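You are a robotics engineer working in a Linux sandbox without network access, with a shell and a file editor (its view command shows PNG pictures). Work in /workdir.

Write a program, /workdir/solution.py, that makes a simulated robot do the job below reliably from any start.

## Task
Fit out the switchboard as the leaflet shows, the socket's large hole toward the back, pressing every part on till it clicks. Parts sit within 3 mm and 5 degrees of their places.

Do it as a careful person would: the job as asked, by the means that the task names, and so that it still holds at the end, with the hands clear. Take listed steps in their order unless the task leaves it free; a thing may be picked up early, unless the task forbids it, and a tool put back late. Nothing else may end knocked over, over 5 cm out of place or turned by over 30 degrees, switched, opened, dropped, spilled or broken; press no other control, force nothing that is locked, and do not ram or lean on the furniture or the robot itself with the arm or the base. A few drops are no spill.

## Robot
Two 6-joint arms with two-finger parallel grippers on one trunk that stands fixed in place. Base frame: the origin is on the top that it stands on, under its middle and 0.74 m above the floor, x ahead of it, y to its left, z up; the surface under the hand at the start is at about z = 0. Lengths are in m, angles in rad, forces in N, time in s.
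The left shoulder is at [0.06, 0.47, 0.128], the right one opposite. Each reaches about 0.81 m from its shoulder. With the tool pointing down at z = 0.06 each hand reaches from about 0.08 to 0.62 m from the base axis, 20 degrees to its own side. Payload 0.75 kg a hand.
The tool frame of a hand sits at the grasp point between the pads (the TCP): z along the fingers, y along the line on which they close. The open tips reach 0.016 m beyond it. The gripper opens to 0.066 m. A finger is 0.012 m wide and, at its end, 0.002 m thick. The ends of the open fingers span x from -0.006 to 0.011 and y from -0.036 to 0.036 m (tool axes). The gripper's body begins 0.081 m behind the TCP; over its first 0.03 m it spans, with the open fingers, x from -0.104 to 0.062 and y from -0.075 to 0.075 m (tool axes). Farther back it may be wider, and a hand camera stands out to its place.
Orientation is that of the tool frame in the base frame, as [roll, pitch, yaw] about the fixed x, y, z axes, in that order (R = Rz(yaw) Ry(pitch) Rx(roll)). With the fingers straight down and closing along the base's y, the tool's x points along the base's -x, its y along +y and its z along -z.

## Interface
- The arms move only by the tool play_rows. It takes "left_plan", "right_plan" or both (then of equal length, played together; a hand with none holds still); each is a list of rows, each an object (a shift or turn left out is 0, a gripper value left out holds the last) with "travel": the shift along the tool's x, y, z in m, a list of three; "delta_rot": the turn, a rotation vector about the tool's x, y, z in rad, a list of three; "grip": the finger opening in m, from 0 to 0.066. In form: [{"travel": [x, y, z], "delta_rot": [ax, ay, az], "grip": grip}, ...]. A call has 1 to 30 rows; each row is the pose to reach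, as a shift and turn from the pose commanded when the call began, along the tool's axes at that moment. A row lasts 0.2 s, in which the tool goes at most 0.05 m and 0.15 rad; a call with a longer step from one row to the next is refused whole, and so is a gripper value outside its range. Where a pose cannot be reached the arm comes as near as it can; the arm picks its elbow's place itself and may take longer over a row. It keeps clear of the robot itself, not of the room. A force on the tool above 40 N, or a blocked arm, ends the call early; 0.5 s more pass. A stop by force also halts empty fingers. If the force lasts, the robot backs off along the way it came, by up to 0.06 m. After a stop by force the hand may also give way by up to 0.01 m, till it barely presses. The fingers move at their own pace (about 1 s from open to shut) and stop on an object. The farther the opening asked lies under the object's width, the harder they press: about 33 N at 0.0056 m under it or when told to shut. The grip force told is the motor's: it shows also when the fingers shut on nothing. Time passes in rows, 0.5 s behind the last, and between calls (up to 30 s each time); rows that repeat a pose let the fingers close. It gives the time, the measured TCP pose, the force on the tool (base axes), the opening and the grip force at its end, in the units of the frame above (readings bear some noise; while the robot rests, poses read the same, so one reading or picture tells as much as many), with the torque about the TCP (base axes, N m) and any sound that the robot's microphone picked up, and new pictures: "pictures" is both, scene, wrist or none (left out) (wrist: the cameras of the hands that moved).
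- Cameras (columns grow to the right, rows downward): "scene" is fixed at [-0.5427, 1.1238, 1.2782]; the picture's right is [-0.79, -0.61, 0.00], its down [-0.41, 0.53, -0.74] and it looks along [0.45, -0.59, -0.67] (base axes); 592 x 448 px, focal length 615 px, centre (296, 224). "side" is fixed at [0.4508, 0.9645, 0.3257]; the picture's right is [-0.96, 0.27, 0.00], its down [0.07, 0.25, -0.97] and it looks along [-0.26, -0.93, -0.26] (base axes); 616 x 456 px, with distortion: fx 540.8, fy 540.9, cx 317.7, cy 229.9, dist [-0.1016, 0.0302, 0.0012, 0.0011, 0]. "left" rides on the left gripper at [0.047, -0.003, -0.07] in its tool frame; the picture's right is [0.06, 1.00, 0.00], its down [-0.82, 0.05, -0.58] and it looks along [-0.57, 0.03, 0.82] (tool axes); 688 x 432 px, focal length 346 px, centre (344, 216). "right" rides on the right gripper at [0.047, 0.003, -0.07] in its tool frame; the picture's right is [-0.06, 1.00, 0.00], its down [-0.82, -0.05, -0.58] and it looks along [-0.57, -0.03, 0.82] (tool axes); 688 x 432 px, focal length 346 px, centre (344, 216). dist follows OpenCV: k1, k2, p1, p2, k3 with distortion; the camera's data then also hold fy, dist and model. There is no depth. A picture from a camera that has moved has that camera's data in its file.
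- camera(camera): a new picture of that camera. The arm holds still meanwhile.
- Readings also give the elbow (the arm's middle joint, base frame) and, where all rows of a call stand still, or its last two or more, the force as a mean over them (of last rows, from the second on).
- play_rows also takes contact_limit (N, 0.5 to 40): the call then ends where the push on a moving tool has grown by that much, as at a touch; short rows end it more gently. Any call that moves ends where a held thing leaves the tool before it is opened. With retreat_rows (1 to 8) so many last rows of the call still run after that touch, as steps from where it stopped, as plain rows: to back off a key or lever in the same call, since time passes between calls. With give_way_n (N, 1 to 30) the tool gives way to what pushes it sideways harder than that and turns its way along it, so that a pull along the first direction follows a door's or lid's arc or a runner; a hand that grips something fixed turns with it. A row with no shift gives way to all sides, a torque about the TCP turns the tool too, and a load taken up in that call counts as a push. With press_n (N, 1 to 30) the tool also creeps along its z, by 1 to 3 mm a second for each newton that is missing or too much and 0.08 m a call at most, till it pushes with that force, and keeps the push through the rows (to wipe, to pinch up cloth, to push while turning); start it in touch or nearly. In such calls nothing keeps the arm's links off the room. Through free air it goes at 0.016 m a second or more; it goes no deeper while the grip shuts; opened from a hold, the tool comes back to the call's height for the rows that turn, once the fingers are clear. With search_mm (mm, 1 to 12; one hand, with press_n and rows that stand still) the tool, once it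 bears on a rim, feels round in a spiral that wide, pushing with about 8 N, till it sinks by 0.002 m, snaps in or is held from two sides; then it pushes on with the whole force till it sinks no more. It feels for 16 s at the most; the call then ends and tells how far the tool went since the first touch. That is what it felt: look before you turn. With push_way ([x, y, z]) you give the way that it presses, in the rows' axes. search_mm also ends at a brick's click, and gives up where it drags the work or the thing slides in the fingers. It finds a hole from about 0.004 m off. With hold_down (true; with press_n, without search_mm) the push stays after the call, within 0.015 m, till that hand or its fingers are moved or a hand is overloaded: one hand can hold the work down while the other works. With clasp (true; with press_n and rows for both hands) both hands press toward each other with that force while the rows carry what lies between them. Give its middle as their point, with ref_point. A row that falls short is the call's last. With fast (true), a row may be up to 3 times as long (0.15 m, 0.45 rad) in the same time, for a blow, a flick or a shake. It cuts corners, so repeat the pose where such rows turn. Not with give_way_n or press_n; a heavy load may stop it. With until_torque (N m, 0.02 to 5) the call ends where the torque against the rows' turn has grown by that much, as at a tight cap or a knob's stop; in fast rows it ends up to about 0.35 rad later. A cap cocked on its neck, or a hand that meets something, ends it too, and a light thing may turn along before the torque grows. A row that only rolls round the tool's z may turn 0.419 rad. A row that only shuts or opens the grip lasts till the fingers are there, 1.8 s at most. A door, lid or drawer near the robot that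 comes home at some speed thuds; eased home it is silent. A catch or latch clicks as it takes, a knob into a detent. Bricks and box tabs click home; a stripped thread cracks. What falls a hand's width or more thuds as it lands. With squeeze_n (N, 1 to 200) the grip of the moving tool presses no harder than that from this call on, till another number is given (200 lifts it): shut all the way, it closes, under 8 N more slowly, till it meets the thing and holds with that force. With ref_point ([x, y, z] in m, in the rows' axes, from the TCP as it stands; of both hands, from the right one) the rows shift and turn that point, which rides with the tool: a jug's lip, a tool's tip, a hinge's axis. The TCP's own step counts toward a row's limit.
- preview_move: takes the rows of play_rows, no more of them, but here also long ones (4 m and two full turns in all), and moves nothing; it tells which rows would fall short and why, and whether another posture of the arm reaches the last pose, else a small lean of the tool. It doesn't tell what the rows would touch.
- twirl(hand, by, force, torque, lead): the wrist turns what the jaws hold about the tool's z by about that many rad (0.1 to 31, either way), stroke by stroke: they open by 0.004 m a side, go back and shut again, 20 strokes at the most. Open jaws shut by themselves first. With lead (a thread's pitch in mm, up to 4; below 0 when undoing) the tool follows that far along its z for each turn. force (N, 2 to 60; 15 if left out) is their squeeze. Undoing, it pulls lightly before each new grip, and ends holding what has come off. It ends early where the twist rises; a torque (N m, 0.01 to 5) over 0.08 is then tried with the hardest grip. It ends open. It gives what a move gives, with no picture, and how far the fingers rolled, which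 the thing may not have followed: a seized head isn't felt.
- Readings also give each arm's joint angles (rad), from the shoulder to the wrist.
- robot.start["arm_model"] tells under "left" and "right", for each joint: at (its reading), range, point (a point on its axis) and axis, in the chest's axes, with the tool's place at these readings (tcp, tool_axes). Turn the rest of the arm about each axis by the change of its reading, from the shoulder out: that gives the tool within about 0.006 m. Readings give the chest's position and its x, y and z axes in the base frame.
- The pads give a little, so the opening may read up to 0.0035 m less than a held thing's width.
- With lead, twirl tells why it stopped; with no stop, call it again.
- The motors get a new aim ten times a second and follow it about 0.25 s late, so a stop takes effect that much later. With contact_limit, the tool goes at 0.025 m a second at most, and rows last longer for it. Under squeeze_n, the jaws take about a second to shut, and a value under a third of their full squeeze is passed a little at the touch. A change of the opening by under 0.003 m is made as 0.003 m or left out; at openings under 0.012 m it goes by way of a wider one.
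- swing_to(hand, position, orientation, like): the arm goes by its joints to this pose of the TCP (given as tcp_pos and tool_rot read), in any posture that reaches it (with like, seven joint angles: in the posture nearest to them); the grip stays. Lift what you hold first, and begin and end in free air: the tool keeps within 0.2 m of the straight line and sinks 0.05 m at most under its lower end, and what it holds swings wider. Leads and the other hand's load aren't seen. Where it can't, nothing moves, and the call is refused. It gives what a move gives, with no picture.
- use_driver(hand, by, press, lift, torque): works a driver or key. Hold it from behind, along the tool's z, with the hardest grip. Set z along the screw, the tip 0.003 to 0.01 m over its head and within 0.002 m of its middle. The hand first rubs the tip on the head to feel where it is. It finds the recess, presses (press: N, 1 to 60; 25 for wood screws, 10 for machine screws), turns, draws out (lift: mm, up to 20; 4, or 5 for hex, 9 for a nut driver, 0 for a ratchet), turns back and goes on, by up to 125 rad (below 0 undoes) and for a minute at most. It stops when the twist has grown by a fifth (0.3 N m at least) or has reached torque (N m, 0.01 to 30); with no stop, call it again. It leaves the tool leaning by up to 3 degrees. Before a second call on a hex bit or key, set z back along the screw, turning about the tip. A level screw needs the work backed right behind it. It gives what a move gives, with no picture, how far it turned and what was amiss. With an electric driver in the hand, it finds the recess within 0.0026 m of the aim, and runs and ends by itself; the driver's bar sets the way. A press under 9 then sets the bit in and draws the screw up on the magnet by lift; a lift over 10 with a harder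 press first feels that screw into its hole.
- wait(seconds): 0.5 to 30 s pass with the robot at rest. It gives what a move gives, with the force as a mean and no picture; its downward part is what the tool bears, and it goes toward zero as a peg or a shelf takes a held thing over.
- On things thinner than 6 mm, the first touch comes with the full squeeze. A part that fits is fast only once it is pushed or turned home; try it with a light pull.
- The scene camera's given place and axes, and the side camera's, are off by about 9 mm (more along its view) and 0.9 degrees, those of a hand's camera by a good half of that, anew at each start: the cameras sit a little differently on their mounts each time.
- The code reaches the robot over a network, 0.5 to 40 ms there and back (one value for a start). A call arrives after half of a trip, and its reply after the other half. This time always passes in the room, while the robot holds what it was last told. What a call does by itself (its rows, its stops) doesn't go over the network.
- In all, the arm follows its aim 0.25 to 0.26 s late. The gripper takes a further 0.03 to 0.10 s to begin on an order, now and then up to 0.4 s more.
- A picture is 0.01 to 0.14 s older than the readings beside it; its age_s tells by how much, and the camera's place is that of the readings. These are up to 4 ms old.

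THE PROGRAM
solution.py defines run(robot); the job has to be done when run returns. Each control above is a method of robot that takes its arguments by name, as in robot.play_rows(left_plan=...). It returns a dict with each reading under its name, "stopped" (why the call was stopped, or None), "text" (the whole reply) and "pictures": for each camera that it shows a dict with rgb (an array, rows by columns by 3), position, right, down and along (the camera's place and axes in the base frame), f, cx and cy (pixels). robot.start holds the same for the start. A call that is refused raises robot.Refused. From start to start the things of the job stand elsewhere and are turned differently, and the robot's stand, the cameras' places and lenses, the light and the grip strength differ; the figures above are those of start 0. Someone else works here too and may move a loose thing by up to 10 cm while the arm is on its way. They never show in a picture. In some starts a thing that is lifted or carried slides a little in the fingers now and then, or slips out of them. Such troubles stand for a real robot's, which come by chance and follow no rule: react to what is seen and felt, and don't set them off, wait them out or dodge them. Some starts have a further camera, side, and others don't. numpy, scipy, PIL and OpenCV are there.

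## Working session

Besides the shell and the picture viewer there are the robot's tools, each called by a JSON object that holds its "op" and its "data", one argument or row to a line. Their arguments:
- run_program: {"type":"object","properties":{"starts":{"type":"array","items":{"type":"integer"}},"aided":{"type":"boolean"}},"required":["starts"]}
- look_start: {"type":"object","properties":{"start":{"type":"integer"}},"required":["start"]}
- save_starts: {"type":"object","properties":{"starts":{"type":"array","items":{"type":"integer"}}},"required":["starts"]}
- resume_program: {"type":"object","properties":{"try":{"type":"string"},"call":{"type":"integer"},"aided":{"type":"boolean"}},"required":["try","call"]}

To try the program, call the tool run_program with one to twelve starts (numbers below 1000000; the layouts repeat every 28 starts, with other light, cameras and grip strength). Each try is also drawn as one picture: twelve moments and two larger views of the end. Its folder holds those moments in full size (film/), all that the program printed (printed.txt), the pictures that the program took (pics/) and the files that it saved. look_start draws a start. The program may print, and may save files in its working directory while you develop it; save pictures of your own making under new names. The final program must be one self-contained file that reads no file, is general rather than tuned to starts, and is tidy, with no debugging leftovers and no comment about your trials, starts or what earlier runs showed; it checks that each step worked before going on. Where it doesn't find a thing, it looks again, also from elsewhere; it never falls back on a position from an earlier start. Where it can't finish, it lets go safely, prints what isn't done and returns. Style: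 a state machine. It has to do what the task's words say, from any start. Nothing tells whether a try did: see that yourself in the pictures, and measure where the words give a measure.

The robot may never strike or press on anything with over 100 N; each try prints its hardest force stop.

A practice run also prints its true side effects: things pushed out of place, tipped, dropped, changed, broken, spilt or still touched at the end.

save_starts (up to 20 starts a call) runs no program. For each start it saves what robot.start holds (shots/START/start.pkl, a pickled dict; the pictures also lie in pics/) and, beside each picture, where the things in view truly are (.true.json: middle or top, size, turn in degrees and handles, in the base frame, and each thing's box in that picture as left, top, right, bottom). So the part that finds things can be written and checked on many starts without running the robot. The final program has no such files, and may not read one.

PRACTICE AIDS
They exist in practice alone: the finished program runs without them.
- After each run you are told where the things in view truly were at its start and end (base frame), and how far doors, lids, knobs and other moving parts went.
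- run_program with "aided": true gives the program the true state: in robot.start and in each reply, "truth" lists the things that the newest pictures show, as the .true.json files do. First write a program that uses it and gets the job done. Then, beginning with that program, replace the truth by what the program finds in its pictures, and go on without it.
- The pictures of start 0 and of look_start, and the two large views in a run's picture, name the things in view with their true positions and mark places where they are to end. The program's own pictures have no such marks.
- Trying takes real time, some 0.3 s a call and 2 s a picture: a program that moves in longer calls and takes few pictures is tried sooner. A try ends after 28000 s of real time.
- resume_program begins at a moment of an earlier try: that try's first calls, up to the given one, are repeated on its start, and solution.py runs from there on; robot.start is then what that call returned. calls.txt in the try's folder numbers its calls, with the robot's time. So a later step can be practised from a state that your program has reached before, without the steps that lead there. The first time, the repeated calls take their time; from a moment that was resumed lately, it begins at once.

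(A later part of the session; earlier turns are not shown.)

{"op": "run_program", "data": {
  "starts": [2065,2066,2067,2068,2069,2070,2071,2072,2073,2074],
  "aided": false
}}

```text
start 2065: the program ran to its end; ended at 1272 s after 741 calls; force stops 0; side effects: none; picture: runs/051_start2065/film.png
truly, at the start (base frame, m): switchboard box middle [0.293, 0.007, 0.019], turned -90.0 degrees; red main switch middle [0.23, 0.333, 0.017], turned 128.0 degrees; black fuse base middle [0.253, -0.239, 0.019], turned -90.0 degrees; orange neon indicator middle [0.253, 0.203, 0.02], turned -90.0 degrees; white switch module middle [0.253, -0.137, 0.02], turned -90.0 degrees; grey fan regulator middle [0.181, -0.405, 0.018], turned -97.0 degrees; three pin socket module middle [0.253, 0.267, 0.019], turned -90.0 degrees; white switch module middle [0.203, 0.4, 0.013], turned -160.0 degrees; white switch module middle [0.348, 0.155, 0.02], turned -90.0 degrees; white switch module middle [0.395, -0.188, 0.015], turned -22.0 degrees; green bell push middle [0.253, -0.188, 0.021], turned -90.0 degrees; china fuse carrier middle [0.302, 0.417, 0.011], turned 64.0 degrees; black regulator knob middle [0.298, -0.394, 0.012], turned -109.0 degrees; gold cover frame middle [0.35, 0.297, 0.011], turned -90.0 degrees; gold cover frame middle [0.393, -0.312, 0.01], turned -179.0 degrees; right module board middle [0.303, -0.253, 0.003], turned -90.0 degrees
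truly, at the end (base frame, m): switchboard box middle [0.293, 0.007, 0.019], turned -90.0 degrees; red main switch middle [0.331, 0.063, 0.038], turned -90.0 degrees; black fuse base middle [0.331, 0.041, 0.036], turned 90.0 degrees; orange neon indicator middle [0.331, 0.018, 0.037], turned 90.0 degrees; white switch module middle [0.331, -0.004, 0.037], turned -90.0 degrees; grey fan regulator middle [0.331, -0.038, 0.041], turned 90.0 degrees; three pin socket module middle [0.255, 0.052, 0.036], turned -90.0 degrees; white switch module middle [0.255, 0.018, 0.037], turned 90.0 degrees; white switch module middle [0.255, -0.004, 0.037], turned -90.0 degrees; white switch module middle [0.255, -0.027, 0.037], turned 90.0 degrees; green bell push middle [0.255, -0.049, 0.038], turned -90.0 degrees; china fuse carrier middle [0.332, 0.04, 0.052], turned 90.0 degrees; black regulator knob middle [0.331, -0.038, 0.056], turned 96.0 degrees; gold cover frame middle [0.255, 0.007, 0.043], turned -90.0 degrees; gold cover frame middle [0.331, 0.007, 0.043], turned -90.0 degrees; left module board middle [0.302, 0.271, 0.003], turned -91.0 degrees
the switchboard is fitted out

start 2066: the program ran to its end; ended at 1001 s after 622 calls; force stops 0; side effects: none; picture: runs/051_start2066/film.png
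truly, at the start (base frame, m): switchboard box middle [0.293, -0.043, 0.019], turned -90.0 degrees; red main switch middle [0.253, 0.281, 0.02], turned -90.0 degrees; black fuse base middle [0.253, -0.289, 0.019], turned -90.0 degrees; orange neon indicator middle [0.253, 0.153, 0.02], turned -90.0 degrees; white switch module middle [0.253, -0.187, 0.02], turned -90.0 degrees; grey fan regulator middle [0.226, -0.381, 0.024], turned -66.0 degrees; three pin socket module middle [0.253, 0.217, 0.019], turned -90.0 degrees; white switch module middle [0.226, 0.359, 0.015], turned 107.0 degrees; white switch module middle [0.348, 0.105, 0.02], turned -90.0 degrees; white switch module middle [0.405, -0.169, 0.012], turned -7.0 degrees; green bell push middle [0.253, -0.238, 0.021], turned -90.0 degrees; china fuse carrier middle [0.253, 0.103, 0.017], turned -90.0 degrees; black regulator knob middle [0.241, -0.446, 0.011], turned -109.0 degrees; gold cover frame middle [0.35, 0.247, 0.011], turned -90.0 degrees; gold cover frame middle [0.372, -0.429, 0.009], turned 179.0 degrees; switchboard leaflet middle [0.572, 0.029, 0.133], turned -85.0 degrees
truly, at the end (base frame, m): switchboard box middle [0.293, -0.043, 0.019], turned -90.0 degrees; red main switch middle [0.331, 0.013, 0.037], turned 90.0 degrees; black fuse base middle [0.331, -0.009, 0.036], turned 90.0 degrees; orange neon indicator middle [0.331, -0.032, 0.037], turned 90.0 degrees; white switch module middle [0.255, -0.077, 0.038], turned -90.0 degrees; grey fan regulator middle [0.331, -0.088, 0.041], turned -90.0 degrees; three pin socket module middle [0.255, 0.002, 0.036], turned -90.0 degrees; white switch module middle [0.255, -0.032, 0.037], turned 90.0 degrees; white switch module middle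 [0.255, -0.054, 0.038], turned -90.0 degrees; white switch module middle [0.331, -0.054, 0.037], turned -90.0 degrees; green bell push middle [0.255, -0.099, 0.038], turned -90.0 degrees; china fuse carrier middle [0.331, -0.009, 0.051], turned 90.0 degrees; black regulator knob middle [0.331, -0.088, 0.056], turned 159.0 degrees; gold cover frame middle [0.255, -0.043, 0.043], turned 90.0 degrees; gold cover frame middle [0.331, -0.043, 0.043], turned 90.0 degrees; right module board middle [0.303, -0.303, 0.003], turned -90.0 degrees
the switchboard is fitted out

start 2067: the program ran to its end; ended at 1226 s after 721 calls; force stops 0; side effects: none; picture: runs/051_start2067/film.png
truly, at the start (base frame, m): switchboard box middle [0.293, 0.007, 0.019], turned -90.0 degrees; red main switch middle [0.2, 0.365, 0.011], turned 180.0 degrees; black fuse base middle [0.319, -0.416, 0.011], turned -92.0 degrees; orange neon indicator middle [0.253, 0.203, 0.02], turned -90.0 degrees; white switch module middle [0.253, -0.137, 0.02], turned -90.0 degrees; grey fan regulator middle [0.179, -0.272, 0.018], turned 111.0 degrees; three pin socket module middle [0.253, 0.267, 0.019], turned -90.0 degrees; white switch module middle [0.251, 0.328, 0.017], turned -129.0 degrees; white switch module middle [0.348, 0.155, 0.02], turned -90.0 degrees; white switch module middle [0.402, -0.148, 0.012], turned 2.0 degrees; green bell push middle [0.253, -0.188, 0.021], turned -90.0 degrees; china fuse carrier middle [0.253, 0.153, 0.017], turned -90.0 degrees; black regulator knob middle [0.162, -0.378, 0.008], turned 127.0 degrees; gold cover frame middle [0.39, 0.358, 0.01], turned 20.0 degrees; gold cover frame middle [0.35, -0.283, 0.011], turned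 -90.0 degrees; right module board middle [0.303, -0.253, 0.003], turned -90.0 degrees
truly, at the end (base frame, m): switchboard box middle [0.293, 0.007, 0.019], turned -90.0 degrees; red main switch middle [0.331, 0.063, 0.037], turned -90.0 degrees; black fuse base middle [0.331, 0.041, 0.036], turned 90.0 degrees; orange neon indicator middle [0.331, 0.018, 0.037], turned 90.0 degrees; white switch module middle [0.331, -0.004, 0.037], turned -90.0 degrees; grey fan regulator middle [0.331, -0.038, 0.041], turned -90.0 degrees; three pin socket module middle [0.255, 0.052, 0.036], turned -90.0 degrees; white switch module middle [0.255, 0.018, 0.037], turned 90.0 degrees; white switch module middle [0.255, -0.004, 0.037], turned -90.0 degrees; white switch module middle [0.255, -0.027, 0.037], turned -90.0 degrees; green bell push middle [0.255, -0.049, 0.038], turned -90.0 degrees; china fuse carrier middle [0.331, 0.041, 0.051], turned -90.0 degrees; black regulator knob middle [0.331, -0.038, 0.056], turned -81.0 degrees; gold cover frame middle [0.255, 0.007, 0.043], turned -90.0 degrees; gold cover frame middle [0.331, 0.007, 0.043], turned 90.0 degrees; left module board middle [0.303, 0.267, 0.003], turned -90.0 degrees
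step 2: the base does not lie as it seemed to
step 2: the base is not where it was seen
the switchboard is fitted out

start 2068: the program ran to its end; ended at 947 s after 582 calls; force stops 0; side effects: none; picture: runs/051_start2068/film.png
truly, at the start (base frame, m): switchboard box middle [0.293, 0.007, 0.019], turned -90.0 degrees; red main switch middle [0.253, 0.331, 0.02], turned -90.0 degrees; black fuse base middle [0.253, -0.239, 0.019], turned -90.0 degrees; orange neon indicator middle [0.253, 0.203, 0.02], turned -90.0 degrees; white switch module middle [0.253, -0.137, 0.02], turned -90.0 degrees; grey fan regulator middle [0.201, -0.293, 0.021], turned -106.0 degrees; three pin socket module middle [0.253, 0.267, 0.019], turned -90.0 degrees; white switch module middle [0.253, 0.383, 0.02], turned -90.0 degrees; white switch module middle [0.348, 0.155, 0.02], turned -90.0 degrees; white switch module middle [0.386, -0.149, 0.017], turned 108.0 degrees; green bell push middle [0.253, -0.188, 0.021], turned -90.0 degrees; china fuse carrier middle [0.253, 0.153, 0.017], turned -90.0 degrees; black regulator knob middle [0.164, -0.39, 0.008], turned 171.0 degrees; gold cover frame middle [0.382, 0.4, 0.008], turned 156.0 degrees; gold cover frame middle [0.37, -0.347, 0.011], turned 0.0 degrees; left module board middle [0.303, 0.267, 0.003], turned -90.0 degrees
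truly, at the end (base frame, m): switchboard box middle [0.293, 0.007, 0.019], turned -90.0 degrees; red main switch middle [0.331, 0.063, 0.037], turned 90.0 degrees; black fuse base middle [0.331, 0.041, 0.036], turned 90.0 degrees; orange neon indicator middle [0.331, 0.018, 0.038], turned 90.0 degrees; white switch module middle [0.331, -0.004, 0.037], turned -90.0 degrees; grey fan regulator middle [0.331, -0.038, 0.041], turned 90.0 degrees; three pin socket module middle [0.255, 0.052, 0.036], turned -90.0 degrees; white switch module middle [0.255, 0.018, 0.037], turned -90.0 degrees; white switch module middle [0.255, -0.004, 0.037], turned -90.0 degrees; white switch module middle [0.255, -0.027, 0.037], turned 90.0 degrees; green bell push middle [0.255, -0.049, 0.038], turned -90.0 degrees; china fuse carrier middle [0.331, 0.041, 0.051], turned 90.0 degrees; black regulator knob middle [0.331, -0.038, 0.056], turned -26.0 degrees; gold cover frame middle [0.255, 0.007, 0.043], turned 90.0 degrees; gold cover frame middle [0.331, 0.007, 0.043], turned -90.0 degrees; left module board middle [0.303, 0.267, 0.003], turned -90.0 degrees
the switchboard is fitted out

start 2069: the program ran to its end; ended at 1143 s after 681 calls; force stops 0; side effects: none; picture: runs/051_start2069/film.png
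truly, at the start (base frame, m): switchboard box middle [0.293, 0.007, 0.019], turned -90.0 degrees; red main switch middle [0.253, 0.331, 0.02], turned -90.0 degrees; black fuse base middle [0.253, -0.239, 0.019], turned -90.0 degrees; orange neon indicator middle [0.253, 0.203, 0.02], turned -90.0 degrees; white switch module middle [0.367, -0.277, 0.017], turned -111.0 degrees; grey fan regulator middle [0.108, -0.263, 0.018], turned -46.0 degrees; three pin socket module middle [0.253, 0.267, 0.019], turned -90.0 degrees; white switch module middle [0.231, 0.413, 0.015], turned 57.0 degrees; white switch module middle [0.348, 0.155, 0.02], turned -90.0 degrees; white switch module middle [0.395, -0.152, 0.015], turned 8.0 degrees; green bell push middle [0.253, -0.188, 0.021], turned -90.0 degrees; china fuse carrier middle [0.253, 0.153, 0.017], turned -90.0 degrees; black regulator knob middle [0.18, -0.337, 0.008], turned -121.0 degrees; gold cover frame middle [0.378, 0.387, 0.01], turned -132.0 degrees; gold cover frame middle [0.331, -0.394, 0.01], turned -81.0 degrees; right module board middle [0.303, -0.253, 0.003], turned -90.0 degrees
truly, at the end (base frame, m): switchboard box middle [0.293, 0.007, 0.019], turned -90.0 degrees; red main switch middle [0.331, 0.063, 0.037], turned -90.0 degrees; black fuse base middle [0.331, 0.041, 0.036], turned 90.0 degrees; orange neon indicator middle [0.331, 0.018, 0.037], turned 90.0 degrees; white switch module middle [0.255, -0.027, 0.037], turned 90.0 degrees; grey fan regulator middle [0.331, -0.038, 0.041], turned 90.0 degrees; three pin socket module middle [0.255, 0.052, 0.036], turned -90.0 degrees; white switch module middle [0.255, 0.018, 0.037], turned -90.0 degrees; white switch module middle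 [0.255, -0.004, 0.037], turned -90.0 degrees; white switch module middle [0.331, -0.004, 0.037], turned 90.0 degrees; green bell push middle [0.255, -0.049, 0.038], turned -90.0 degrees; china fuse carrier middle [0.331, 0.041, 0.051], turned -90.0 degrees; black regulator knob middle [0.331, -0.038, 0.056], turned 27.0 degrees; gold cover frame middle [0.255, 0.007, 0.043], turned 90.0 degrees; gold cover frame middle [0.331, 0.007, 0.043], turned 90.0 degrees; left module board middle [0.303, 0.267, 0.003], turned -90.0 degrees
step 4: the right arm does not reach there
the switchboard is fitted out

start 2070: the program ran to its end; ended at 1257 s after 731 calls; force stops 0; side effects: none; picture: runs/051_start2070/film.png
truly, at the start (base frame, m): switchboard box middle [0.293, 0.007, 0.019], turned -90.0 degrees; red main switch middle [0.244, 0.332, 0.017], turned 57.0 degrees; black fuse base middle [0.253, -0.239, 0.019], turned -90.0 degrees; orange neon indicator middle [0.253, 0.203, 0.02], turned -90.0 degrees; white switch module middle [0.253, -0.137, 0.02], turned -90.0 degrees; grey fan regulator middle [0.136, -0.267, 0.018], turned -145.0 degrees; three pin socket module middle [0.253, 0.267, 0.019], turned -90.0 degrees; white switch module middle [0.206, 0.414, 0.011], turned -30.0 degrees; white switch module middle [0.348, 0.155, 0.02], turned -90.0 degrees; white switch module middle [0.384, -0.146, 0.017], turned 149.0 degrees; green bell push middle [0.253, -0.188, 0.021], turned -90.0 degrees; china fuse carrier middle [0.293, 0.416, 0.011], turned 90.0 degrees; black regulator knob middle [0.292, -0.421, 0.008], turned -32.0 degrees; gold cover frame middle [0.35, 0.297, 0.011], turned -90.0 degrees; gold cover frame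 middle [0.4, -0.365, 0.01], turned -54.0 degrees; left module board middle [0.303, 0.267, 0.003], turned -90.0 degrees
truly, at the end (base frame, m): switchboard box middle [0.293, 0.007, 0.019], turned -90.0 degrees; red main switch middle [0.331, 0.063, 0.037], turned 90.0 degrees; black fuse base middle [0.331, 0.041, 0.036], turned 90.0 degrees; orange neon indicator middle [0.331, 0.018, 0.037], turned 90.0 degrees; white switch module middle [0.331, -0.004, 0.037], turned 90.0 degrees; grey fan regulator middle [0.331, -0.038, 0.041], turned 90.0 degrees; three pin socket module middle [0.255, 0.052, 0.036], turned -90.0 degrees; white switch module middle [0.255, 0.018, 0.037], turned -90.0 degrees; white switch module middle [0.255, -0.004, 0.037], turned -90.0 degrees; white switch module middle [0.255, -0.027, 0.038], turned -90.0 degrees; green bell push middle [0.255, -0.049, 0.038], turned -90.0 degrees; china fuse carrier middle [0.331, 0.041, 0.051], turned 90.0 degrees; black regulator knob middle [0.331, -0.038, 0.056], turned -126.0 degrees; gold cover frame middle [0.255, 0.007, 0.043], turned -90.0 degrees; gold cover frame middle [0.331, 0.007, 0.043], turned -90.0 degrees; left module board middle [0.306, 0.266, 0.003], turned -90.0 degrees
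step 12: the fingers do not get down beside the carrier
the switchboard is fitted out

start 2071: the program ran to its end; ended at 1083 s after 653 calls; force stops 0; side effects: none; picture: runs/051_start2071/film.png
truly, at the start (base frame, m): switchboard box middle [0.293, 0.007, 0.019], turned -90.0 degrees; red main switch middle [0.253, 0.331, 0.02], turned -90.0 degrees; black fuse base middle [0.38, -0.247, 0.019], turned -10.0 degrees; orange neon indicator middle [0.253, 0.203, 0.02], turned -90.0 degrees; white switch module middle [0.253, -0.137, 0.02], turned -90.0 degrees; grey fan regulator middle [0.154, -0.308, 0.018], turned -37.0 degrees; three pin socket module middle [0.253, 0.267, 0.019], turned -90.0 degrees; white switch module middle [0.241, 0.417, 0.014], turned 90.0 degrees; white switch module middle [0.348, 0.155, 0.02], turned -90.0 degrees; white switch module middle [0.348, -0.141, 0.02], turned -90.0 degrees; green bell push middle [0.253, -0.188, 0.021], turned -90.0 degrees; china fuse carrier middle [0.253, 0.153, 0.017], turned -90.0 degrees; black regulator knob middle [0.168, -0.392, 0.008], turned 109.0 degrees; gold cover frame middle [0.35, 0.297, 0.011], turned -90.0 degrees; gold cover frame middle [0.371, -0.345, 0.011], turned 1.0 degrees; left module board middle [0.303, 0.267, 0.003], turned -90.0 degrees
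truly, at the end (base frame, m): switchboard box middle [0.293, 0.007, 0.019], turned -90.0 degrees; red main switch middle [0.331, 0.063, 0.037], turned -90.0 degrees; black fuse base middle [0.331, 0.041, 0.036], turned -90.0 degrees; orange neon indicator middle [0.331, 0.018, 0.037], turned -90.0 degrees; white switch module middle [0.331, -0.004, 0.038], turned 90.0 degrees; grey fan regulator middle [0.331, -0.038, 0.041], turned 90.0 degrees; three pin socket module middle [0.255, 0.052, 0.036], turned -90.0 degrees; white switch module middle [0.255, 0.018, 0.037], turned 90.0 degrees; white switch module middle [0.255, -0.004, 0.037], turned -90.0 degrees; white switch module middle [0.255, -0.027, 0.037], turned 90.0 degrees; green bell push middle [0.255, -0.049, 0.038], turned -90.0 degrees; china fuse carrier middle [0.331, 0.041, 0.051], turned -90.0 degrees; black regulator knob middle [0.331, -0.038, 0.056], turned -74.0 degrees; gold cover frame middle [0.255, 0.007, 0.043], turned -90.0 degrees; gold cover frame middle [0.331, 0.007, 0.043], turned 90.0 degrees; left module board middle [0.303, 0.267, 0.003], turned -90.0 degrees
step 6: the socket does not lie as it seemed to
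step 6: the socket is not where it was seen
the switchboard is fitted out

start 2072: the program ran to its end; ended at 1211 s after 704 calls; force stops 0; side effects: none; picture: runs/051_start2072/film.png
truly, at the start (base frame, m): switchboard box middle [0.293, 0.007, 0.019], turned -90.0 degrees; red main switch middle [0.253, 0.331, 0.02], turned -90.0 degrees; black fuse base middle [0.253, -0.239, 0.019], turned -90.0 degrees; orange neon indicator middle [0.253, 0.203, 0.02], turned -90.0 degrees; white switch module middle [0.253, -0.137, 0.02], turned -90.0 degrees; grey fan regulator middle [0.253, -0.302, 0.024], turned -90.0 degrees; three pin socket module middle [0.253, 0.267, 0.019], turned -90.0 degrees; white switch module middle [0.237, 0.373, 0.017], turned -96.0 degrees; white switch module middle [0.348, 0.155, 0.02], turned -90.0 degrees; white switch module middle [0.401, -0.154, 0.013], turned -9.0 degrees; green bell push middle [0.253, -0.188, 0.021], turned -90.0 degrees; china fuse carrier middle [0.351, 0.249, 0.014], turned 9.0 degrees; black regulator knob middle [0.167, -0.383, 0.008], turned 27.0 degrees; gold cover frame middle [0.373, 0.411, 0.009], turned -114.0 degrees; gold cover frame middle [0.38, -0.354, 0.009], turned -94.0 degrees; right module board middle [0.303, -0.253, 0.003], turned -90.0 degrees
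truly, at the end (base frame, m): switchboard box middle [0.293, 0.007, 0.019], turned -90.0 degrees; red main switch middle [0.331, 0.063, 0.037], turned 90.0 degrees; black fuse base middle [0.331, 0.041, 0.036], turned 90.0 degrees; orange neon indicator middle [0.331, 0.018, 0.038], turned 90.0 degrees; white switch module middle [0.331, -0.004, 0.037], turned 90.0 degrees; grey fan regulator middle [0.331, -0.038, 0.041], turned -90.0 degrees; three pin socket module middle [0.255, 0.052, 0.036], turned -90.0 degrees; white switch module middle [0.255, 0.018, 0.037], turned 90.0 degrees; white switch module middle [0.255, -0.004, 0.037], turned -90.0 degrees; white switch module middle [0.255, -0.027, 0.038], turned -90.0 degrees; green bell push middle [0.255, -0.049, 0.038], turned -90.0 degrees; china fuse carrier middle [0.331, 0.041, 0.051], turned 90.0 degrees; black regulator knob middle [0.331, -0.038, 0.056], turned -96.0 degrees; gold cover frame middle [0.255, 0.007, 0.043], turned 90.0 degrees; gold cover frame middle [0.331, 0.007, 0.043], turned 90.0 degrees; right module board middle [0.303, -0.253, 0.003], turned -90.0 degrees
step 4: the switch does not lie as it seemed to
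step 4: the switch is not where it was seen
the switchboard is fitted out

start 2073: the program ran to its end; ended at 1252 s after 742 calls; force stops 0; side effects: none; picture: runs/051_start2073/film.png
truly, at the start (base frame, m): switchboard box middle [0.293, 0.013, 0.019], turned -92.0 degrees; red main switch middle [0.219, 0.362, 0.014], turned 178.0 degrees; orange neon indicator middle [0.259, 0.21, 0.02], turned -92.0 degrees; white switch module middle [0.249, -0.13, 0.02], turned -92.0 degrees; grey fan regulator middle [0.168, -0.305, 0.018], turned 132.0 degrees; three pin socket module middle [0.26, 0.274, 0.019], turned -92.0 degrees; white switch module middle [0.321, 0.416, 0.015], turned 88.0 degrees; white switch module middle [0.234, 0.423, 0.013], turned 82.0 degrees; white switch module middle [0.401, -0.136, 0.011], turned -3.0 degrees; green bell push middle [0.248, -0.181, 0.021], turned -92.0 degrees; china fuse carrier middle [0.257, 0.16, 0.017], turned -92.0 degrees; black regulator knob middle [0.204, -0.379, 0.012], turned 151.0 degrees; gold cover frame middle [0.358, 0.301, 0.011], turned -92.0 degrees; gold cover frame middle [0.376, -0.369, 0.008], turned -112.0 degrees; right module board middle [0.296, -0.247, 0.003], turned -92.0 degrees; left module board middle [0.31, 0.273, 0.003], turned -92.0 degrees
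truly, at the end (base frame, m): switchboard box middle [0.293, 0.013, 0.019], turned -92.0 degrees; red main switch middle [0.333, 0.068, 0.038], turned 89.0 degrees; black fuse base middle [0.332, 0.045, 0.036], turned 88.0 degrees; orange neon indicator middle [0.332, 0.023, 0.037], turned 88.0 degrees; white switch module middle [0.331, 0.0, 0.037], turned 88.0 degrees; grey fan regulator middle [0.33, -0.033, 0.041], turned -92.0 degrees; three pin socket module middle [0.257, 0.059, 0.036], turned -92.0 degrees; white switch module middle [0.255, 0.003, 0.037], turned -92.0 degrees; white switch module middle [0.256, 0.025, 0.037], turned 88.0 degrees; white switch module middle [0.254, -0.02, 0.037], turned 88.0 degrees; green bell push middle [0.254, -0.042, 0.038], turned -92.0 degrees; china fuse carrier middle [0.333, 0.045, 0.052], turned -92.0 degrees; black regulator knob middle [0.33, -0.033, 0.056], turned 24.0 degrees; gold cover frame middle [0.255, 0.014, 0.043], turned -92.0 degrees; gold cover frame middle [0.331, 0.012, 0.043], turned 88.0 degrees; left module board middle [0.31, 0.274, 0.003], turned -92.0 degrees
step 6: the socket does not lie as it seemed to
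step 6: the socket is not where it was seen
step 7: the fingers did not close on the switch as they should
the switchboard is fitted out

start 2074: the program ran to its end; ended at 1172 s after 692 calls; force stops 0; side effects: none; picture: runs/051_start2074/film.png
truly, at the start (base frame, m): switchboard box middle [0.293, 0.007, 0.019], turned -90.0 degrees; red main switch middle [0.253, 0.331, 0.02], turned -90.0 degrees; black fuse base middle [0.253, -0.239, 0.019], turned -90.0 degrees; orange neon indicator middle [0.253, 0.203, 0.02], turned -90.0 degrees; white switch module middle [0.253, -0.137, 0.02], turned -90.0 degrees; grey fan regulator middle [0.248, -0.328, 0.024], turned 149.0 degrees; three pin socket module middle [0.253, 0.267, 0.019], turned -90.0 degrees; white switch module middle [0.254, 0.397, 0.017], turned -27.0 degrees; white switch module middle [0.348, 0.155, 0.02], turned -90.0 degrees; white switch module middle [0.348, -0.141, 0.02], turned -90.0 degrees; green bell push middle [0.404, -0.108, 0.011], turned 23.0 degrees; china fuse carrier middle [0.253, 0.153, 0.017], turned -90.0 degrees; black regulator knob middle [0.088, -0.277, 0.008], turned 95.0 degrees; gold cover frame middle [0.35, 0.297, 0.011], turned -90.0 degrees; gold cover frame middle [0.35, -0.283, 0.011], turned -90.0 degrees; right module board middle [0.303, -0.253, 0.003], turned -90.0 degrees
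truly, at the end (base frame, m): switchboard box middle [0.293, 0.007, 0.019], turned -90.0 degrees; red main switch middle [0.331, 0.063, 0.037], turned -90.0 degrees; black fuse base middle [0.331, 0.041, 0.036], turned 90.0 degrees; orange neon indicator middle [0.331, 0.018, 0.037], turned -90.0 degrees; white switch module middle [0.255, -0.027, 0.037], turned -90.0 degrees; grey fan regulator middle [0.331, -0.038, 0.041], turned -90.0 degrees; three pin socket module middle [0.255, 0.052, 0.036], turned -90.0 degrees; white switch module middle [0.255, 0.018, 0.037], turned -90.0 degrees; white switch module middle [0.255, -0.004, 0.037], turned -90.0 degrees; white switch module middle [0.331, -0.004, 0.037], turned -90.0 degrees; green bell push middle [0.255, -0.049, 0.038], turned -90.0 degrees; china fuse carrier middle [0.331, 0.041, 0.051], turned -90.0 degrees; black regulator knob middle [0.331, -0.038, 0.056], turned -159.0 degrees; gold cover frame middle [0.255, 0.007, 0.043], turned -90.0 degrees; gold cover frame middle [0.331, 0.007, 0.043], turned 90.0 degrees; left module board middle [0.303, 0.267, 0.003], turned -90.0 degrees
the switchboard is fitted out
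```

```bash
cd /workdir; cmp solution.py dev/final_050.py && echo same
```

```text
same
```

{"op": "run_program", "data": {
  "starts": [2075,2076,2077,2078,2079,2080,2081,2082,2083,2084],
  "aided": false
}}

```text
start 2075: the program ran to its end; ended at 1002 s after 611 calls; force stops 0; side effects: none; picture: runs/052_start2075/film.png
truly, at the start (base frame, m): switchboard box middle [0.293, 0.007, 0.019], turned -90.0 degrees; red main switch middle [0.253, 0.331, 0.02], turned -90.0 degrees; black fuse base middle [0.253, -0.239, 0.019], turned -90.0 degrees; orange neon indicator middle [0.253, 0.203, 0.02], turned -90.0 degrees; white switch module middle [0.253, -0.137, 0.02], turned -90.0 degrees; grey fan regulator middle [0.16, -0.279, 0.018], turned -25.0 degrees; three pin socket module middle [0.205, 0.414, 0.016], turned 14.0 degrees; white switch module middle [0.288, 0.415, 0.015], turned 119.0 degrees; white switch module middle [0.348, 0.155, 0.02], turned -90.0 degrees; white switch module middle [0.348, -0.141, 0.02], turned -90.0 degrees; green bell push middle [0.253, -0.188, 0.021], turned -90.0 degrees; china fuse carrier middle [0.253, 0.153, 0.017], turned -90.0 degrees; black regulator knob middle [0.209, -0.413, 0.008], turned -113.0 degrees; gold cover frame middle [0.35, 0.297, 0.011], turned -90.0 degrees; gold cover frame middle [0.327, -0.381, 0.011], turned -93.0 degrees; left module board middle [0.303, 0.267, 0.003], turned -90.0 degrees
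truly, at the end (base frame, m): switchboard box middle [0.293, 0.007, 0.019], turned -90.0 degrees; red main switch middle [0.331, 0.063, 0.037], turned -90.0 degrees; black fuse base middle [0.331, 0.041, 0.036], turned 90.0 degrees; orange neon indicator middle [0.331, 0.018, 0.037], turned 90.0 degrees; white switch module middle [0.331, -0.004, 0.038], turned 90.0 degrees; grey fan regulator middle [0.331, -0.038, 0.041], turned 90.0 degrees; three pin socket module middle [0.255, 0.052, 0.036], turned -90.0 degrees; white switch module middle [0.255, 0.018, 0.037], turned 90.0 degrees; white switch module middle [0.255, -0.004, 0.037], turned -90.0 degrees; white switch module middle [0.255, -0.027, 0.037], turned -90.0 degrees; green bell push middle [0.255, -0.049, 0.038], turned -90.0 degrees; china fuse carrier middle [0.331, 0.041, 0.051], turned 90.0 degrees; black regulator knob middle [0.331, -0.038, 0.056], turned 152.0 degrees; gold cover frame middle [0.255, 0.007, 0.043], turned 90.0 degrees; gold cover frame middle [0.331, 0.007, 0.043], turned 90.0 degrees; left module board middle [0.303, 0.267, 0.003], turned -90.0 degrees
the switchboard is fitted out

start 2076: the program ran to its end; ended at 1075 s after 653 calls; force stops 0; side effects: none; picture: runs/052_start2076/film.png
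truly, at the start (base frame, m): switchboard box middle [0.293, 0.007, 0.019], turned -90.0 degrees; red main switch middle [0.253, 0.331, 0.02], turned -90.0 degrees; black fuse base middle [0.253, -0.239, 0.019], turned -90.0 degrees; orange neon indicator middle [0.253, 0.203, 0.02], turned -90.0 degrees; white switch module middle [0.253, -0.137, 0.02], turned -90.0 degrees; grey fan regulator middle [0.251, -0.325, 0.024], turned -123.0 degrees; three pin socket module middle [0.253, 0.267, 0.019], turned -90.0 degrees; white switch module middle [0.24, 0.377, 0.017], turned -167.0 degrees; white switch module middle [0.348, 0.155, 0.02], turned -90.0 degrees; white switch module middle [0.348, -0.141, 0.02], turned -90.0 degrees; green bell push middle [0.253, -0.188, 0.021], turned -90.0 degrees; china fuse carrier middle [0.348, 0.252, 0.014], turned 25.0 degrees; black regulator knob middle [0.115, -0.36, 0.008], turned 172.0 degrees; gold cover frame middle [0.363, 0.407, 0.009], turned 105.0 degrees; gold cover frame middle [0.35, -0.283, 0.011], turned -90.0 degrees; right module board middle [0.303, -0.253, 0.003], turned -90.0 degrees
truly, at the end (base frame, m): switchboard box middle [0.293, 0.007, 0.019], turned -90.0 degrees; red main switch middle [0.331, 0.063, 0.037], turned -90.0 degrees; black fuse base middle [0.331, 0.041, 0.036], turned 90.0 degrees; orange neon indicator middle [0.331, 0.018, 0.038], turned 90.0 degrees; white switch module middle [0.255, -0.027, 0.037], turned 90.0 degrees; grey fan regulator middle [0.331, -0.038, 0.041], turned 90.0 degrees; three pin socket module middle [0.255, 0.052, 0.036], turned -90.0 degrees; white switch module middle [0.255, 0.018, 0.037], turned 90.0 degrees; white switch module middle [0.255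, -0.004, 0.037], turned -90.0 degrees; white switch module middle [0.331, -0.004, 0.037], turned -90.0 degrees; green bell push middle [0.255, -0.05, 0.038], turned -90.0 degrees; china fuse carrier middle [0.331, 0.041, 0.051], turned 90.0 degrees; black regulator knob middle [0.331, -0.038, 0.056], turned -62.0 degrees; gold cover frame middle [0.255, 0.007, 0.043], turned 90.0 degrees; gold cover frame middle [0.331, 0.007, 0.043], turned 90.0 degrees; left module board middle [0.301, 0.268, 0.003], turned -90.0 degrees
the switchboard is fitted out

start 2077: the program ran to its end; ended at 1063 s after 631 calls; force stops 0; side effects: none; picture: runs/052_start2077/film.png
truly, at the start (base frame, m): switchboard box middle [0.293, 0.007, 0.019], turned -90.0 degrees; red main switch middle [0.253, 0.331, 0.02], turned -90.0 degrees; black fuse base middle [0.253, -0.239, 0.019], turned -90.0 degrees; orange neon indicator middle [0.253, 0.203, 0.02], turned -90.0 degrees; white switch module middle [0.253, -0.137, 0.02], turned -90.0 degrees; grey fan regulator middle [0.144, -0.296, 0.018], turned 172.0 degrees; three pin socket module middle [0.253, 0.267, 0.019], turned -90.0 degrees; white switch module middle [0.243, 0.413, 0.015], turned 90.0 degrees; white switch module middle [0.348, 0.155, 0.02], turned -90.0 degrees; white switch module middle [0.4, -0.158, 0.015], turned 32.0 degrees; green bell push middle [0.253, -0.188, 0.021], turned -90.0 degrees; china fuse carrier middle [0.253, 0.153, 0.017], turned -90.0 degrees; black regulator knob middle [0.283, -0.394, 0.012], turned 9.0 degrees; gold cover frame middle [0.35, 0.297, 0.011], turned -90.0 degrees; gold cover frame middle [0.347, -0.391, 0.01], turned 90.0 degrees; right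 module board middle [0.303, -0.253, 0.003], turned -90.0 degrees
truly, at the end (base frame, m): switchboard box middle [0.293, 0.007, 0.019], turned -90.0 degrees; red main switch middle [0.331, 0.063, 0.038], turned -90.0 degrees; black fuse base middle [0.331, 0.04, 0.036], turned 90.0 degrees; orange neon indicator middle [0.331, 0.018, 0.037], turned 90.0 degrees; white switch module middle [0.331, -0.005, 0.037], turned 90.0 degrees; grey fan regulator middle [0.331, -0.038, 0.041], turned 90.0 degrees; three pin socket module middle [0.255, 0.052, 0.036], turned -90.0 degrees; white switch module middle [0.255, 0.018, 0.037], turned 90.0 degrees; white switch module middle [0.255, -0.005, 0.037], turned -90.0 degrees; white switch module middle [0.255, -0.027, 0.038], turned 90.0 degrees; green bell push middle [0.255, -0.05, 0.038], turned -90.0 degrees; china fuse carrier middle [0.332, 0.04, 0.051], turned -90.0 degrees; black regulator knob middle [0.331, -0.038, 0.056], turned 131.0 degrees; gold cover frame middle [0.255, 0.007, 0.043], turned -90.0 degrees; gold cover frame middle [0.331, 0.007, 0.043], turned -90.0 degrees; left module board middle [0.303, 0.267, 0.003], turned -90.0 degrees
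the switchboard is fitted out

start 2078: the program ran to its end; ended at 1149 s after 690 calls; force stops 0; side effects: none; picture: runs/052_start2078/film.png
truly, at the start (base frame, m): switchboard box middle [0.293, 0.007, 0.019], turned -90.0 degrees; red main switch middle [0.278, 0.332, 0.017], turned 3.0 degrees; black fuse base middle [0.22, -0.244, 0.019], turned 77.0 degrees; orange neon indicator middle [0.253, 0.203, 0.02], turned -90.0 degrees; white switch module middle [0.253, -0.137, 0.02], turned -90.0 degrees; grey fan regulator middle [0.115, -0.286, 0.018], turned -63.0 degrees; three pin socket module middle [0.253, 0.267, 0.019], turned -90.0 degrees; white switch module middle [0.24, 0.412, 0.015], turned 58.0 degrees; white switch module middle [0.348, 0.155, 0.02], turned -90.0 degrees; white switch module middle [0.348, -0.141, 0.02], turned -90.0 degrees; green bell push middle [0.253, -0.188, 0.021], turned -90.0 degrees; china fuse carrier middle [0.253, 0.153, 0.017], turned -90.0 degrees; black regulator knob middle [0.184, -0.408, 0.008], turned -115.0 degrees; gold cover frame middle [0.358, 0.389, 0.011], turned 97.0 degrees; gold cover frame middle [0.381, -0.342, 0.009], turned -91.0 degrees; left module board middle [0.303, 0.267, 0.003], turned -90.0 degrees
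truly, at the end (base frame, m): switchboard box middle [0.293, 0.007, 0.019], turned -90.0 degrees; red main switch middle [0.331, 0.063, 0.037], turned 90.0 degrees; black fuse base middle [0.331, 0.041, 0.036], turned -91.0 degrees; orange neon indicator middle [0.331, 0.018, 0.037], turned 90.0 degrees; white switch module middle [0.255, -0.027, 0.038], turned -90.0 degrees; grey fan regulator middle [0.331, -0.038, 0.041], turned 90.0 degrees; three pin socket module middle [0.255, 0.052, 0.036], turned -90.0 degrees; white switch module middle [0.255, 0.018, 0.038], turned -90.0 degrees; white switch module middle [0.255, -0.004, 0.037], turned -90.0 degrees; white switch module middle [0.331, -0.004, 0.038], turned 90.0 degrees; green bell push middle [0.255, -0.049, 0.038], turned -90.0 degrees; china fuse carrier middle [0.331, 0.041, 0.051], turned -90.0 degrees; black regulator knob middle [0.331, -0.038, 0.056], turned 42.0 degrees; gold cover frame middle [0.255, 0.007, 0.043], turned 90.0 degrees; gold cover frame middle [0.331, 0.007, 0.043], turned 90.0 degrees; left module board middle [0.303, 0.267, 0.003], turned -90.0 degrees
the switchboard is fitted out

start 2079: the program ran to its end; ended at 1273 s after 745 calls; force stops 0; side effects: none; picture: runs/052_start2079/film.png
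truly, at the start (base frame, m): switchboard box middle [0.293, 0.007, 0.019], turned -90.0 degrees; red main switch middle [0.225, 0.398, 0.017], turned -64.0 degrees; black fuse base middle [0.253, -0.239, 0.019], turned -90.0 degrees; orange neon indicator middle [0.253, 0.203, 0.02], turned -90.0 degrees; white switch module middle [0.253, -0.137, 0.02], turned -90.0 degrees; grey fan regulator middle [0.134, -0.286, 0.018], turned -68.0 degrees; three pin socket module middle [0.253, 0.267, 0.019], turned -90.0 degrees; white switch module middle [0.278, 0.406, 0.016], turned 116.0 degrees; white switch module middle [0.348, 0.155, 0.02], turned -90.0 degrees; white switch module middle [0.402, -0.142, 0.012], turned -1.0 degrees; green bell push middle [0.394, -0.226, 0.016], turned 12.0 degrees; china fuse carrier middle [0.253, 0.153, 0.017], turned -90.0 degrees; black regulator knob middle [0.128, -0.356, 0.008], turned 113.0 degrees; gold cover frame middle [0.35, 0.297, 0.011], turned -90.0 degrees; gold cover frame middle [0.357, -0.36, 0.011], turned -150.0 degrees; right module board middle [0.303, -0.253, 0.003], turned -90.0 degrees
truly, at the end (base frame, m): switchboard box middle [0.293, 0.007, 0.019], turned -90.0 degrees; red main switch middle [0.331, 0.063, 0.037], turned -90.0 degrees; black fuse base middle [0.331, 0.04, 0.036], turned 90.0 degrees; orange neon indicator middle [0.331, 0.018, 0.037], turned 90.0 degrees; white switch module middle [0.255, -0.004, 0.038], turned -90.0 degrees; grey fan regulator middle [0.331, -0.039, 0.041], turned 90.0 degrees; three pin socket module middle [0.255, 0.052, 0.036], turned -90.0 degrees; white switch module middle [0.255, -0.027, 0.037], turned 90.0 degrees; white switch module middle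 [0.255, 0.018, 0.037], turned -90.0 degrees; white switch module middle [0.331, -0.005, 0.037], turned 90.0 degrees; green bell push middle [0.255, -0.049, 0.038], turned -90.0 degrees; china fuse carrier middle [0.332, 0.04, 0.051], turned -90.0 degrees; black regulator knob middle [0.331, -0.039, 0.056], turned -108.0 degrees; gold cover frame middle [0.255, 0.007, 0.043], turned -90.0 degrees; gold cover frame middle [0.331, 0.006, 0.043], turned 90.0 degrees; left module board middle [0.303, 0.267, 0.003], turned -90.0 degrees
step 9: from near by, that is the bell
the switchboard is fitted out

start 2080: the program ran to its end; ended at 1223 s after 695 calls; force stops 0; side effects: none; picture: runs/052_start2080/film.png
truly, at the start (base frame, m): switchboard box middle [0.293, 0.007, 0.019], turned -90.0 degrees; red main switch middle [0.253, 0.331, 0.02], turned -90.0 degrees; black fuse base middle [0.253, -0.239, 0.019], turned -90.0 degrees; orange neon indicator middle [0.253, 0.203, 0.02], turned -90.0 degrees; white switch module middle [0.4, -0.188, 0.014], turned 0.0 degrees; grey fan regulator middle [0.122, -0.351, 0.018], turned 80.0 degrees; three pin socket module middle [0.253, 0.267, 0.019], turned -90.0 degrees; white switch module middle [0.226, 0.399, 0.017], turned 136.0 degrees; white switch module middle [0.348, 0.155, 0.02], turned -90.0 degrees; white switch module middle [0.375, -0.254, 0.017], turned 91.0 degrees; green bell push middle [0.253, -0.188, 0.021], turned -90.0 degrees; china fuse carrier middle [0.253, 0.153, 0.017], turned -90.0 degrees; black regulator knob middle [0.253, -0.367, 0.014], turned -90.0 degrees; gold cover frame middle [0.35, 0.297, 0.011], turned -90.0 degrees; gold cover frame middle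 [0.372, -0.391, 0.008], turned 38.0 degrees; switchboard leaflet middle [0.523, 0.068, 0.133], turned -94.0 degrees
truly, at the end (base frame, m): switchboard box middle [0.293, 0.007, 0.019], turned -90.0 degrees; red main switch middle [0.331, 0.063, 0.038], turned -90.0 degrees; black fuse base middle [0.331, 0.041, 0.036], turned 90.0 degrees; orange neon indicator middle [0.331, 0.018, 0.037], turned 90.0 degrees; white switch module middle [0.331, -0.004, 0.037], turned 90.0 degrees; grey fan regulator middle [0.331, -0.038, 0.041], turned -90.0 degrees; three pin socket module middle [0.255, 0.052, 0.036], turned -90.0 degrees; white switch module middle [0.255, 0.018, 0.038], turned 90.0 degrees; white switch module middle [0.255, -0.004, 0.037], turned -90.0 degrees; white switch module middle [0.255, -0.027, 0.037], turned -90.0 degrees; green bell push middle [0.255, -0.049, 0.038], turned -90.0 degrees; china fuse carrier middle [0.331, 0.041, 0.051], turned 90.0 degrees; black regulator knob middle [0.331, -0.038, 0.056], turned 124.0 degrees; gold cover frame middle [0.255, 0.007, 0.043], turned -90.0 degrees; gold cover frame middle [0.331, 0.007, 0.043], turned 90.0 degrees; left module board middle [0.302, 0.267, 0.003], turned -90.0 degrees
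step 1: the main does not lie as it seemed to
step 1: the main is not where it was seen
step 13: the right arm was stopped
the switchboard is fitted out

start 2081: the program ran to its end; ended at 989 s after 617 calls; force stops 0; side effects: none; picture: runs/052_start2081/film.png
truly, at the start (base frame, m): switchboard box middle [0.245, -0.001, 0.019], turned -91.0 degrees; red main switch middle [0.21, 0.323, 0.02], turned -91.0 degrees; black fuse base middle [0.201, -0.247, 0.019], turned -91.0 degrees; orange neon indicator middle [0.208, 0.195, 0.02], turned -91.0 degrees; white switch module middle [0.203, -0.145, 0.02], turned -91.0 degrees; grey fan regulator middle [0.152, -0.312, 0.021], turned 174.0 degrees; three pin socket module middle [0.209, 0.259, 0.019], turned -91.0 degrees; white switch module middle [0.211, 0.375, 0.02], turned -91.0 degrees; white switch module middle [0.302, 0.146, 0.02], turned -91.0 degrees; white switch module middle [0.345, -0.157, 0.015], turned 24.0 degrees; green bell push middle [0.202, -0.196, 0.021], turned -91.0 degrees; china fuse carrier middle [0.207, 0.145, 0.017], turned -91.0 degrees; black regulator knob middle [0.157, -0.382, 0.011], turned 1.0 degrees; gold cover frame middle [0.337, 0.395, 0.009], turned -158.0 degrees; gold cover frame middle [0.327, -0.36, 0.011], turned -139.0 degrees; switchboard leaflet middle [0.522, 0.088, 0.133], turned -87.0 degrees
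truly, at the end (base frame, m): switchboard box middle [0.245, -0.001, 0.019], turned -91.0 degrees; red main switch middle [0.284, 0.055, 0.037], turned -91.0 degrees; black fuse base middle [0.284, 0.032, 0.036], turned -91.0 degrees; orange neon indicator middle [0.283, 0.01, 0.037], turned -91.0 degrees; white switch module middle [0.283, -0.013, 0.038], turned -91.0 degrees; grey fan regulator middle [0.282, -0.047, 0.041], turned 89.0 degrees; three pin socket module middle [0.208, 0.044, 0.036], turned -91.0 degrees; white switch module middle [0.207, 0.011, 0.037], turned -91.0 degrees; white switch module middle [0.207, -0.012, 0.037], turned -91.0 degrees; white switch module middle [0.207, -0.034, 0.037], turned 89.0 degrees; green bell push middle [0.206, -0.057, 0.038], turned -91.0 degrees; china fuse carrier middle [0.284, 0.032, 0.051], turned -91.0 degrees; black regulator knob middle [0.282, -0.047, 0.056], turned -115.0 degrees; gold cover frame middle [0.207, -0.001, 0.043], turned 89.0 degrees; gold cover frame middle [0.283, -0.002, 0.043], turned -91.0 degrees; left module board middle [0.259, 0.259, 0.003], turned -91.0 degrees
the switchboard is fitted out

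start 2082: the program ran to its end; ended at 1215 s after 712 calls; force stops 0; side effects: none; picture: runs/052_start2082/film.png
truly, at the start (base frame, m): switchboard box middle [0.293, 0.007, 0.019], turned -90.0 degrees; red main switch middle [0.23, 0.331, 0.017], turned -59.0 degrees; black fuse base middle [0.384, -0.203, 0.019], turned 171.0 degrees; orange neon indicator middle [0.253, 0.203, 0.02], turned -90.0 degrees; white switch module middle [0.253, -0.137, 0.02], turned -90.0 degrees; grey fan regulator middle [0.191, -0.411, 0.018], turned -135.0 degrees; three pin socket module middle [0.253, 0.267, 0.019], turned -90.0 degrees; white switch module middle [0.282, 0.391, 0.017], turned -86.0 degrees; white switch module middle [0.348, 0.155, 0.02], turned -90.0 degrees; white switch module middle [0.401, -0.146, 0.015], turned -34.0 degrees; green bell push middle [0.253, -0.188, 0.021], turned -90.0 degrees; china fuse carrier middle [0.253, 0.153, 0.017], turned -90.0 degrees; black regulator knob middle [0.133, -0.302, 0.008], turned 34.0 degrees; gold cover frame middle [0.35, 0.297, 0.011], turned -90.0 degrees; gold cover frame middle [0.338, -0.389, 0.01], turned -92.0 degrees; switchboard leaflet middle [0.536, -0.097, 0.133], turned -90.0 degrees
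truly, at the end (base frame, m): switchboard box middle [0.293, 0.007, 0.019], turned -90.0 degrees; red main switch middle [0.331, 0.063, 0.037], turned -90.0 degrees; black fuse base middle [0.331, 0.041, 0.036], turned -90.0 degrees; orange neon indicator middle [0.331, 0.018, 0.038], turned 90.0 degrees; white switch module middle [0.331, -0.004, 0.037], turned -90.0 degrees; grey fan regulator middle [0.331, -0.038, 0.041], turned 90.0 degrees; three pin socket module middle [0.255, 0.052, 0.036], turned -90.0 degrees; white switch module middle [0.255, 0.018, 0.037], turned 89.0 degrees; white switch module middle [0.255, -0.004, 0.037], turned -90.0 degrees; white switch module middle [0.255, -0.027, 0.037], turned 90.0 degrees; green bell push middle [0.255, -0.049, 0.038], turned -90.0 degrees; china fuse carrier middle [0.331, 0.041, 0.052], turned 90.0 degrees; black regulator knob middle [0.331, -0.038, 0.056], turned -133.0 degrees; gold cover frame middle [0.255, 0.007, 0.043], turned -90.0 degrees; gold cover frame middle [0.331, 0.007, 0.043], turned 90.0 degrees; left module board middle [0.303, 0.267, 0.003], turned -90.0 degrees
the switchboard is fitted out

start 2083: the program ran to its end; ended at 1089 s after 651 calls; force stops 0; side effects: none; picture: runs/052_start2083/film.png
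truly, at the start (base frame, m): switchboard box middle [0.293, 0.007, 0.019], turned -90.0 degrees; red main switch middle [0.28, 0.371, 0.017], turned -15.0 degrees; black fuse base middle [0.387, -0.204, 0.019], turned -3.0 degrees; orange neon indicator middle [0.253, 0.203, 0.02], turned -90.0 degrees; white switch module middle [0.253, -0.137, 0.02], turned -90.0 degrees; grey fan regulator middle [0.134, -0.347, 0.018], turned 29.0 degrees; three pin socket module middle [0.253, 0.267, 0.019], turned -90.0 degrees; white switch module middle [0.213, 0.378, 0.016], turned -154.0 degrees; white switch module middle [0.348, 0.155, 0.02], turned -90.0 degrees; white switch module middle [0.348, -0.141, 0.02], turned -90.0 degrees; green bell push middle [0.253, -0.188, 0.021], turned -90.0 degrees; china fuse carrier middle [0.253, 0.153, 0.017], turned -90.0 degrees; black regulator knob middle [0.111, -0.283, 0.008], turned 180.0 degrees; gold cover frame middle [0.39, 0.388, 0.008], turned 98.0 degrees; gold cover frame middle [0.376, -0.346, 0.009], turned 88.0 degrees; left module board middle [0.303, 0.267, 0.003], turned -90.0 degrees
truly, at the end (base frame, m): switchboard box middle [0.293, 0.007, 0.019], turned -90.0 degrees; red main switch middle [0.331, 0.063, 0.037], turned -90.0 degrees; black fuse base middle [0.331, 0.041, 0.036], turned 90.0 degrees; orange neon indicator middle [0.331, 0.018, 0.037], turned 90.0 degrees; white switch module middle [0.331, -0.004, 0.037], turned 90.0 degrees; grey fan regulator middle [0.331, -0.038, 0.041], turned -90.0 degrees; three pin socket module middle [0.255, 0.052, 0.036], turned -90.0 degrees; white switch module middle [0.255, 0.018, 0.037], turned 90.0 degrees; white switch module middle [0.255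, -0.004, 0.038], turned -90.0 degrees; white switch module middle [0.255, -0.027, 0.037], turned -90.0 degrees; green bell push middle [0.255, -0.049, 0.038], turned -90.0 degrees; china fuse carrier middle [0.332, 0.041, 0.052], turned 91.0 degrees; black regulator knob middle [0.331, -0.038, 0.056], turned 9.0 degrees; gold cover frame middle [0.255, 0.007, 0.043], turned 90.0 degrees; gold cover frame middle [0.331, 0.007, 0.043], turned -90.0 degrees; left module board middle [0.303, 0.267, 0.003], turned -90.0 degrees
the switchboard is fitted out

start 2084: the program ran to its end; ended at 1116 s after 691 calls; force stops 0; side effects: none; picture: runs/052_start2084/film.png
truly, at the start (base frame, m): switchboard box middle [0.293, -0.093, 0.019], turned -90.0 degrees; red main switch middle [0.253, 0.231, 0.02], turned -90.0 degrees; black fuse base middle [0.286, -0.339, 0.019], turned -171.0 degrees; orange neon indicator middle [0.253, 0.103, 0.02], turned -90.0 degrees; white switch module middle [0.208, -0.346, 0.015], turned -148.0 degrees; grey fan regulator middle [0.198, -0.424, 0.021], turned -32.0 degrees; three pin socket module middle [0.253, 0.167, 0.019], turned -90.0 degrees; white switch module middle [0.253, 0.283, 0.02], turned -90.0 degrees; white switch module middle [0.348, 0.055, 0.02], turned -90.0 degrees; white switch module middle [0.348, -0.241, 0.02], turned -90.0 degrees; green bell push middle [0.253, -0.288, 0.021], turned -90.0 degrees; china fuse carrier middle [0.253, 0.053, 0.017], turned -90.0 degrees; black regulator knob middle [0.298, -0.497, 0.011], turned 4.0 degrees; gold cover frame middle [0.35, 0.197, 0.011], turned -90.0 degrees; gold cover frame middle [0.35, -0.383, 0.011], turned -90.0 degrees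; right module board middle [0.303, -0.353, 0.003], turned -90.0 degrees
truly, at the end (base frame, m): switchboard box middle [0.293, -0.093, 0.019], turned -90.0 degrees; red main switch middle [0.331, -0.037, 0.037], turned 90.0 degrees; black fuse base middle [0.331, -0.059, 0.036], turned -90.0 degrees; orange neon indicator middle [0.331, -0.082, 0.038], turned -90.0 degrees; white switch module middle [0.255, -0.127, 0.037], turned -90.0 degrees; grey fan regulator middle [0.331, -0.138, 0.041], turned 90.0 degrees; three pin socket module middle [0.255, -0.048, 0.036], turned -90.0 degrees; white switch module middle [0.255, -0.082, 0.037], turned 90.0 degrees; white switch module middle [0.255, -0.104, 0.037], turned 90.0 degrees; white switch module middle [0.331, -0.104, 0.037], turned -90.0 degrees; green bell push middle [0.255, -0.149, 0.038], turned -90.0 degrees; china fuse carrier middle [0.332, -0.059, 0.051], turned -90.0 degrees; black regulator knob middle [0.331, -0.138, 0.056], turned 108.0 degrees; gold cover frame middle [0.255, -0.093, 0.043], turned 90.0 degrees; gold cover frame middle [0.331, -0.093, 0.043], turned -90.0 degrees; right module board middle [0.303, -0.353, 0.003], turned -90.0 degrees
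the switchboard is fitted out
```

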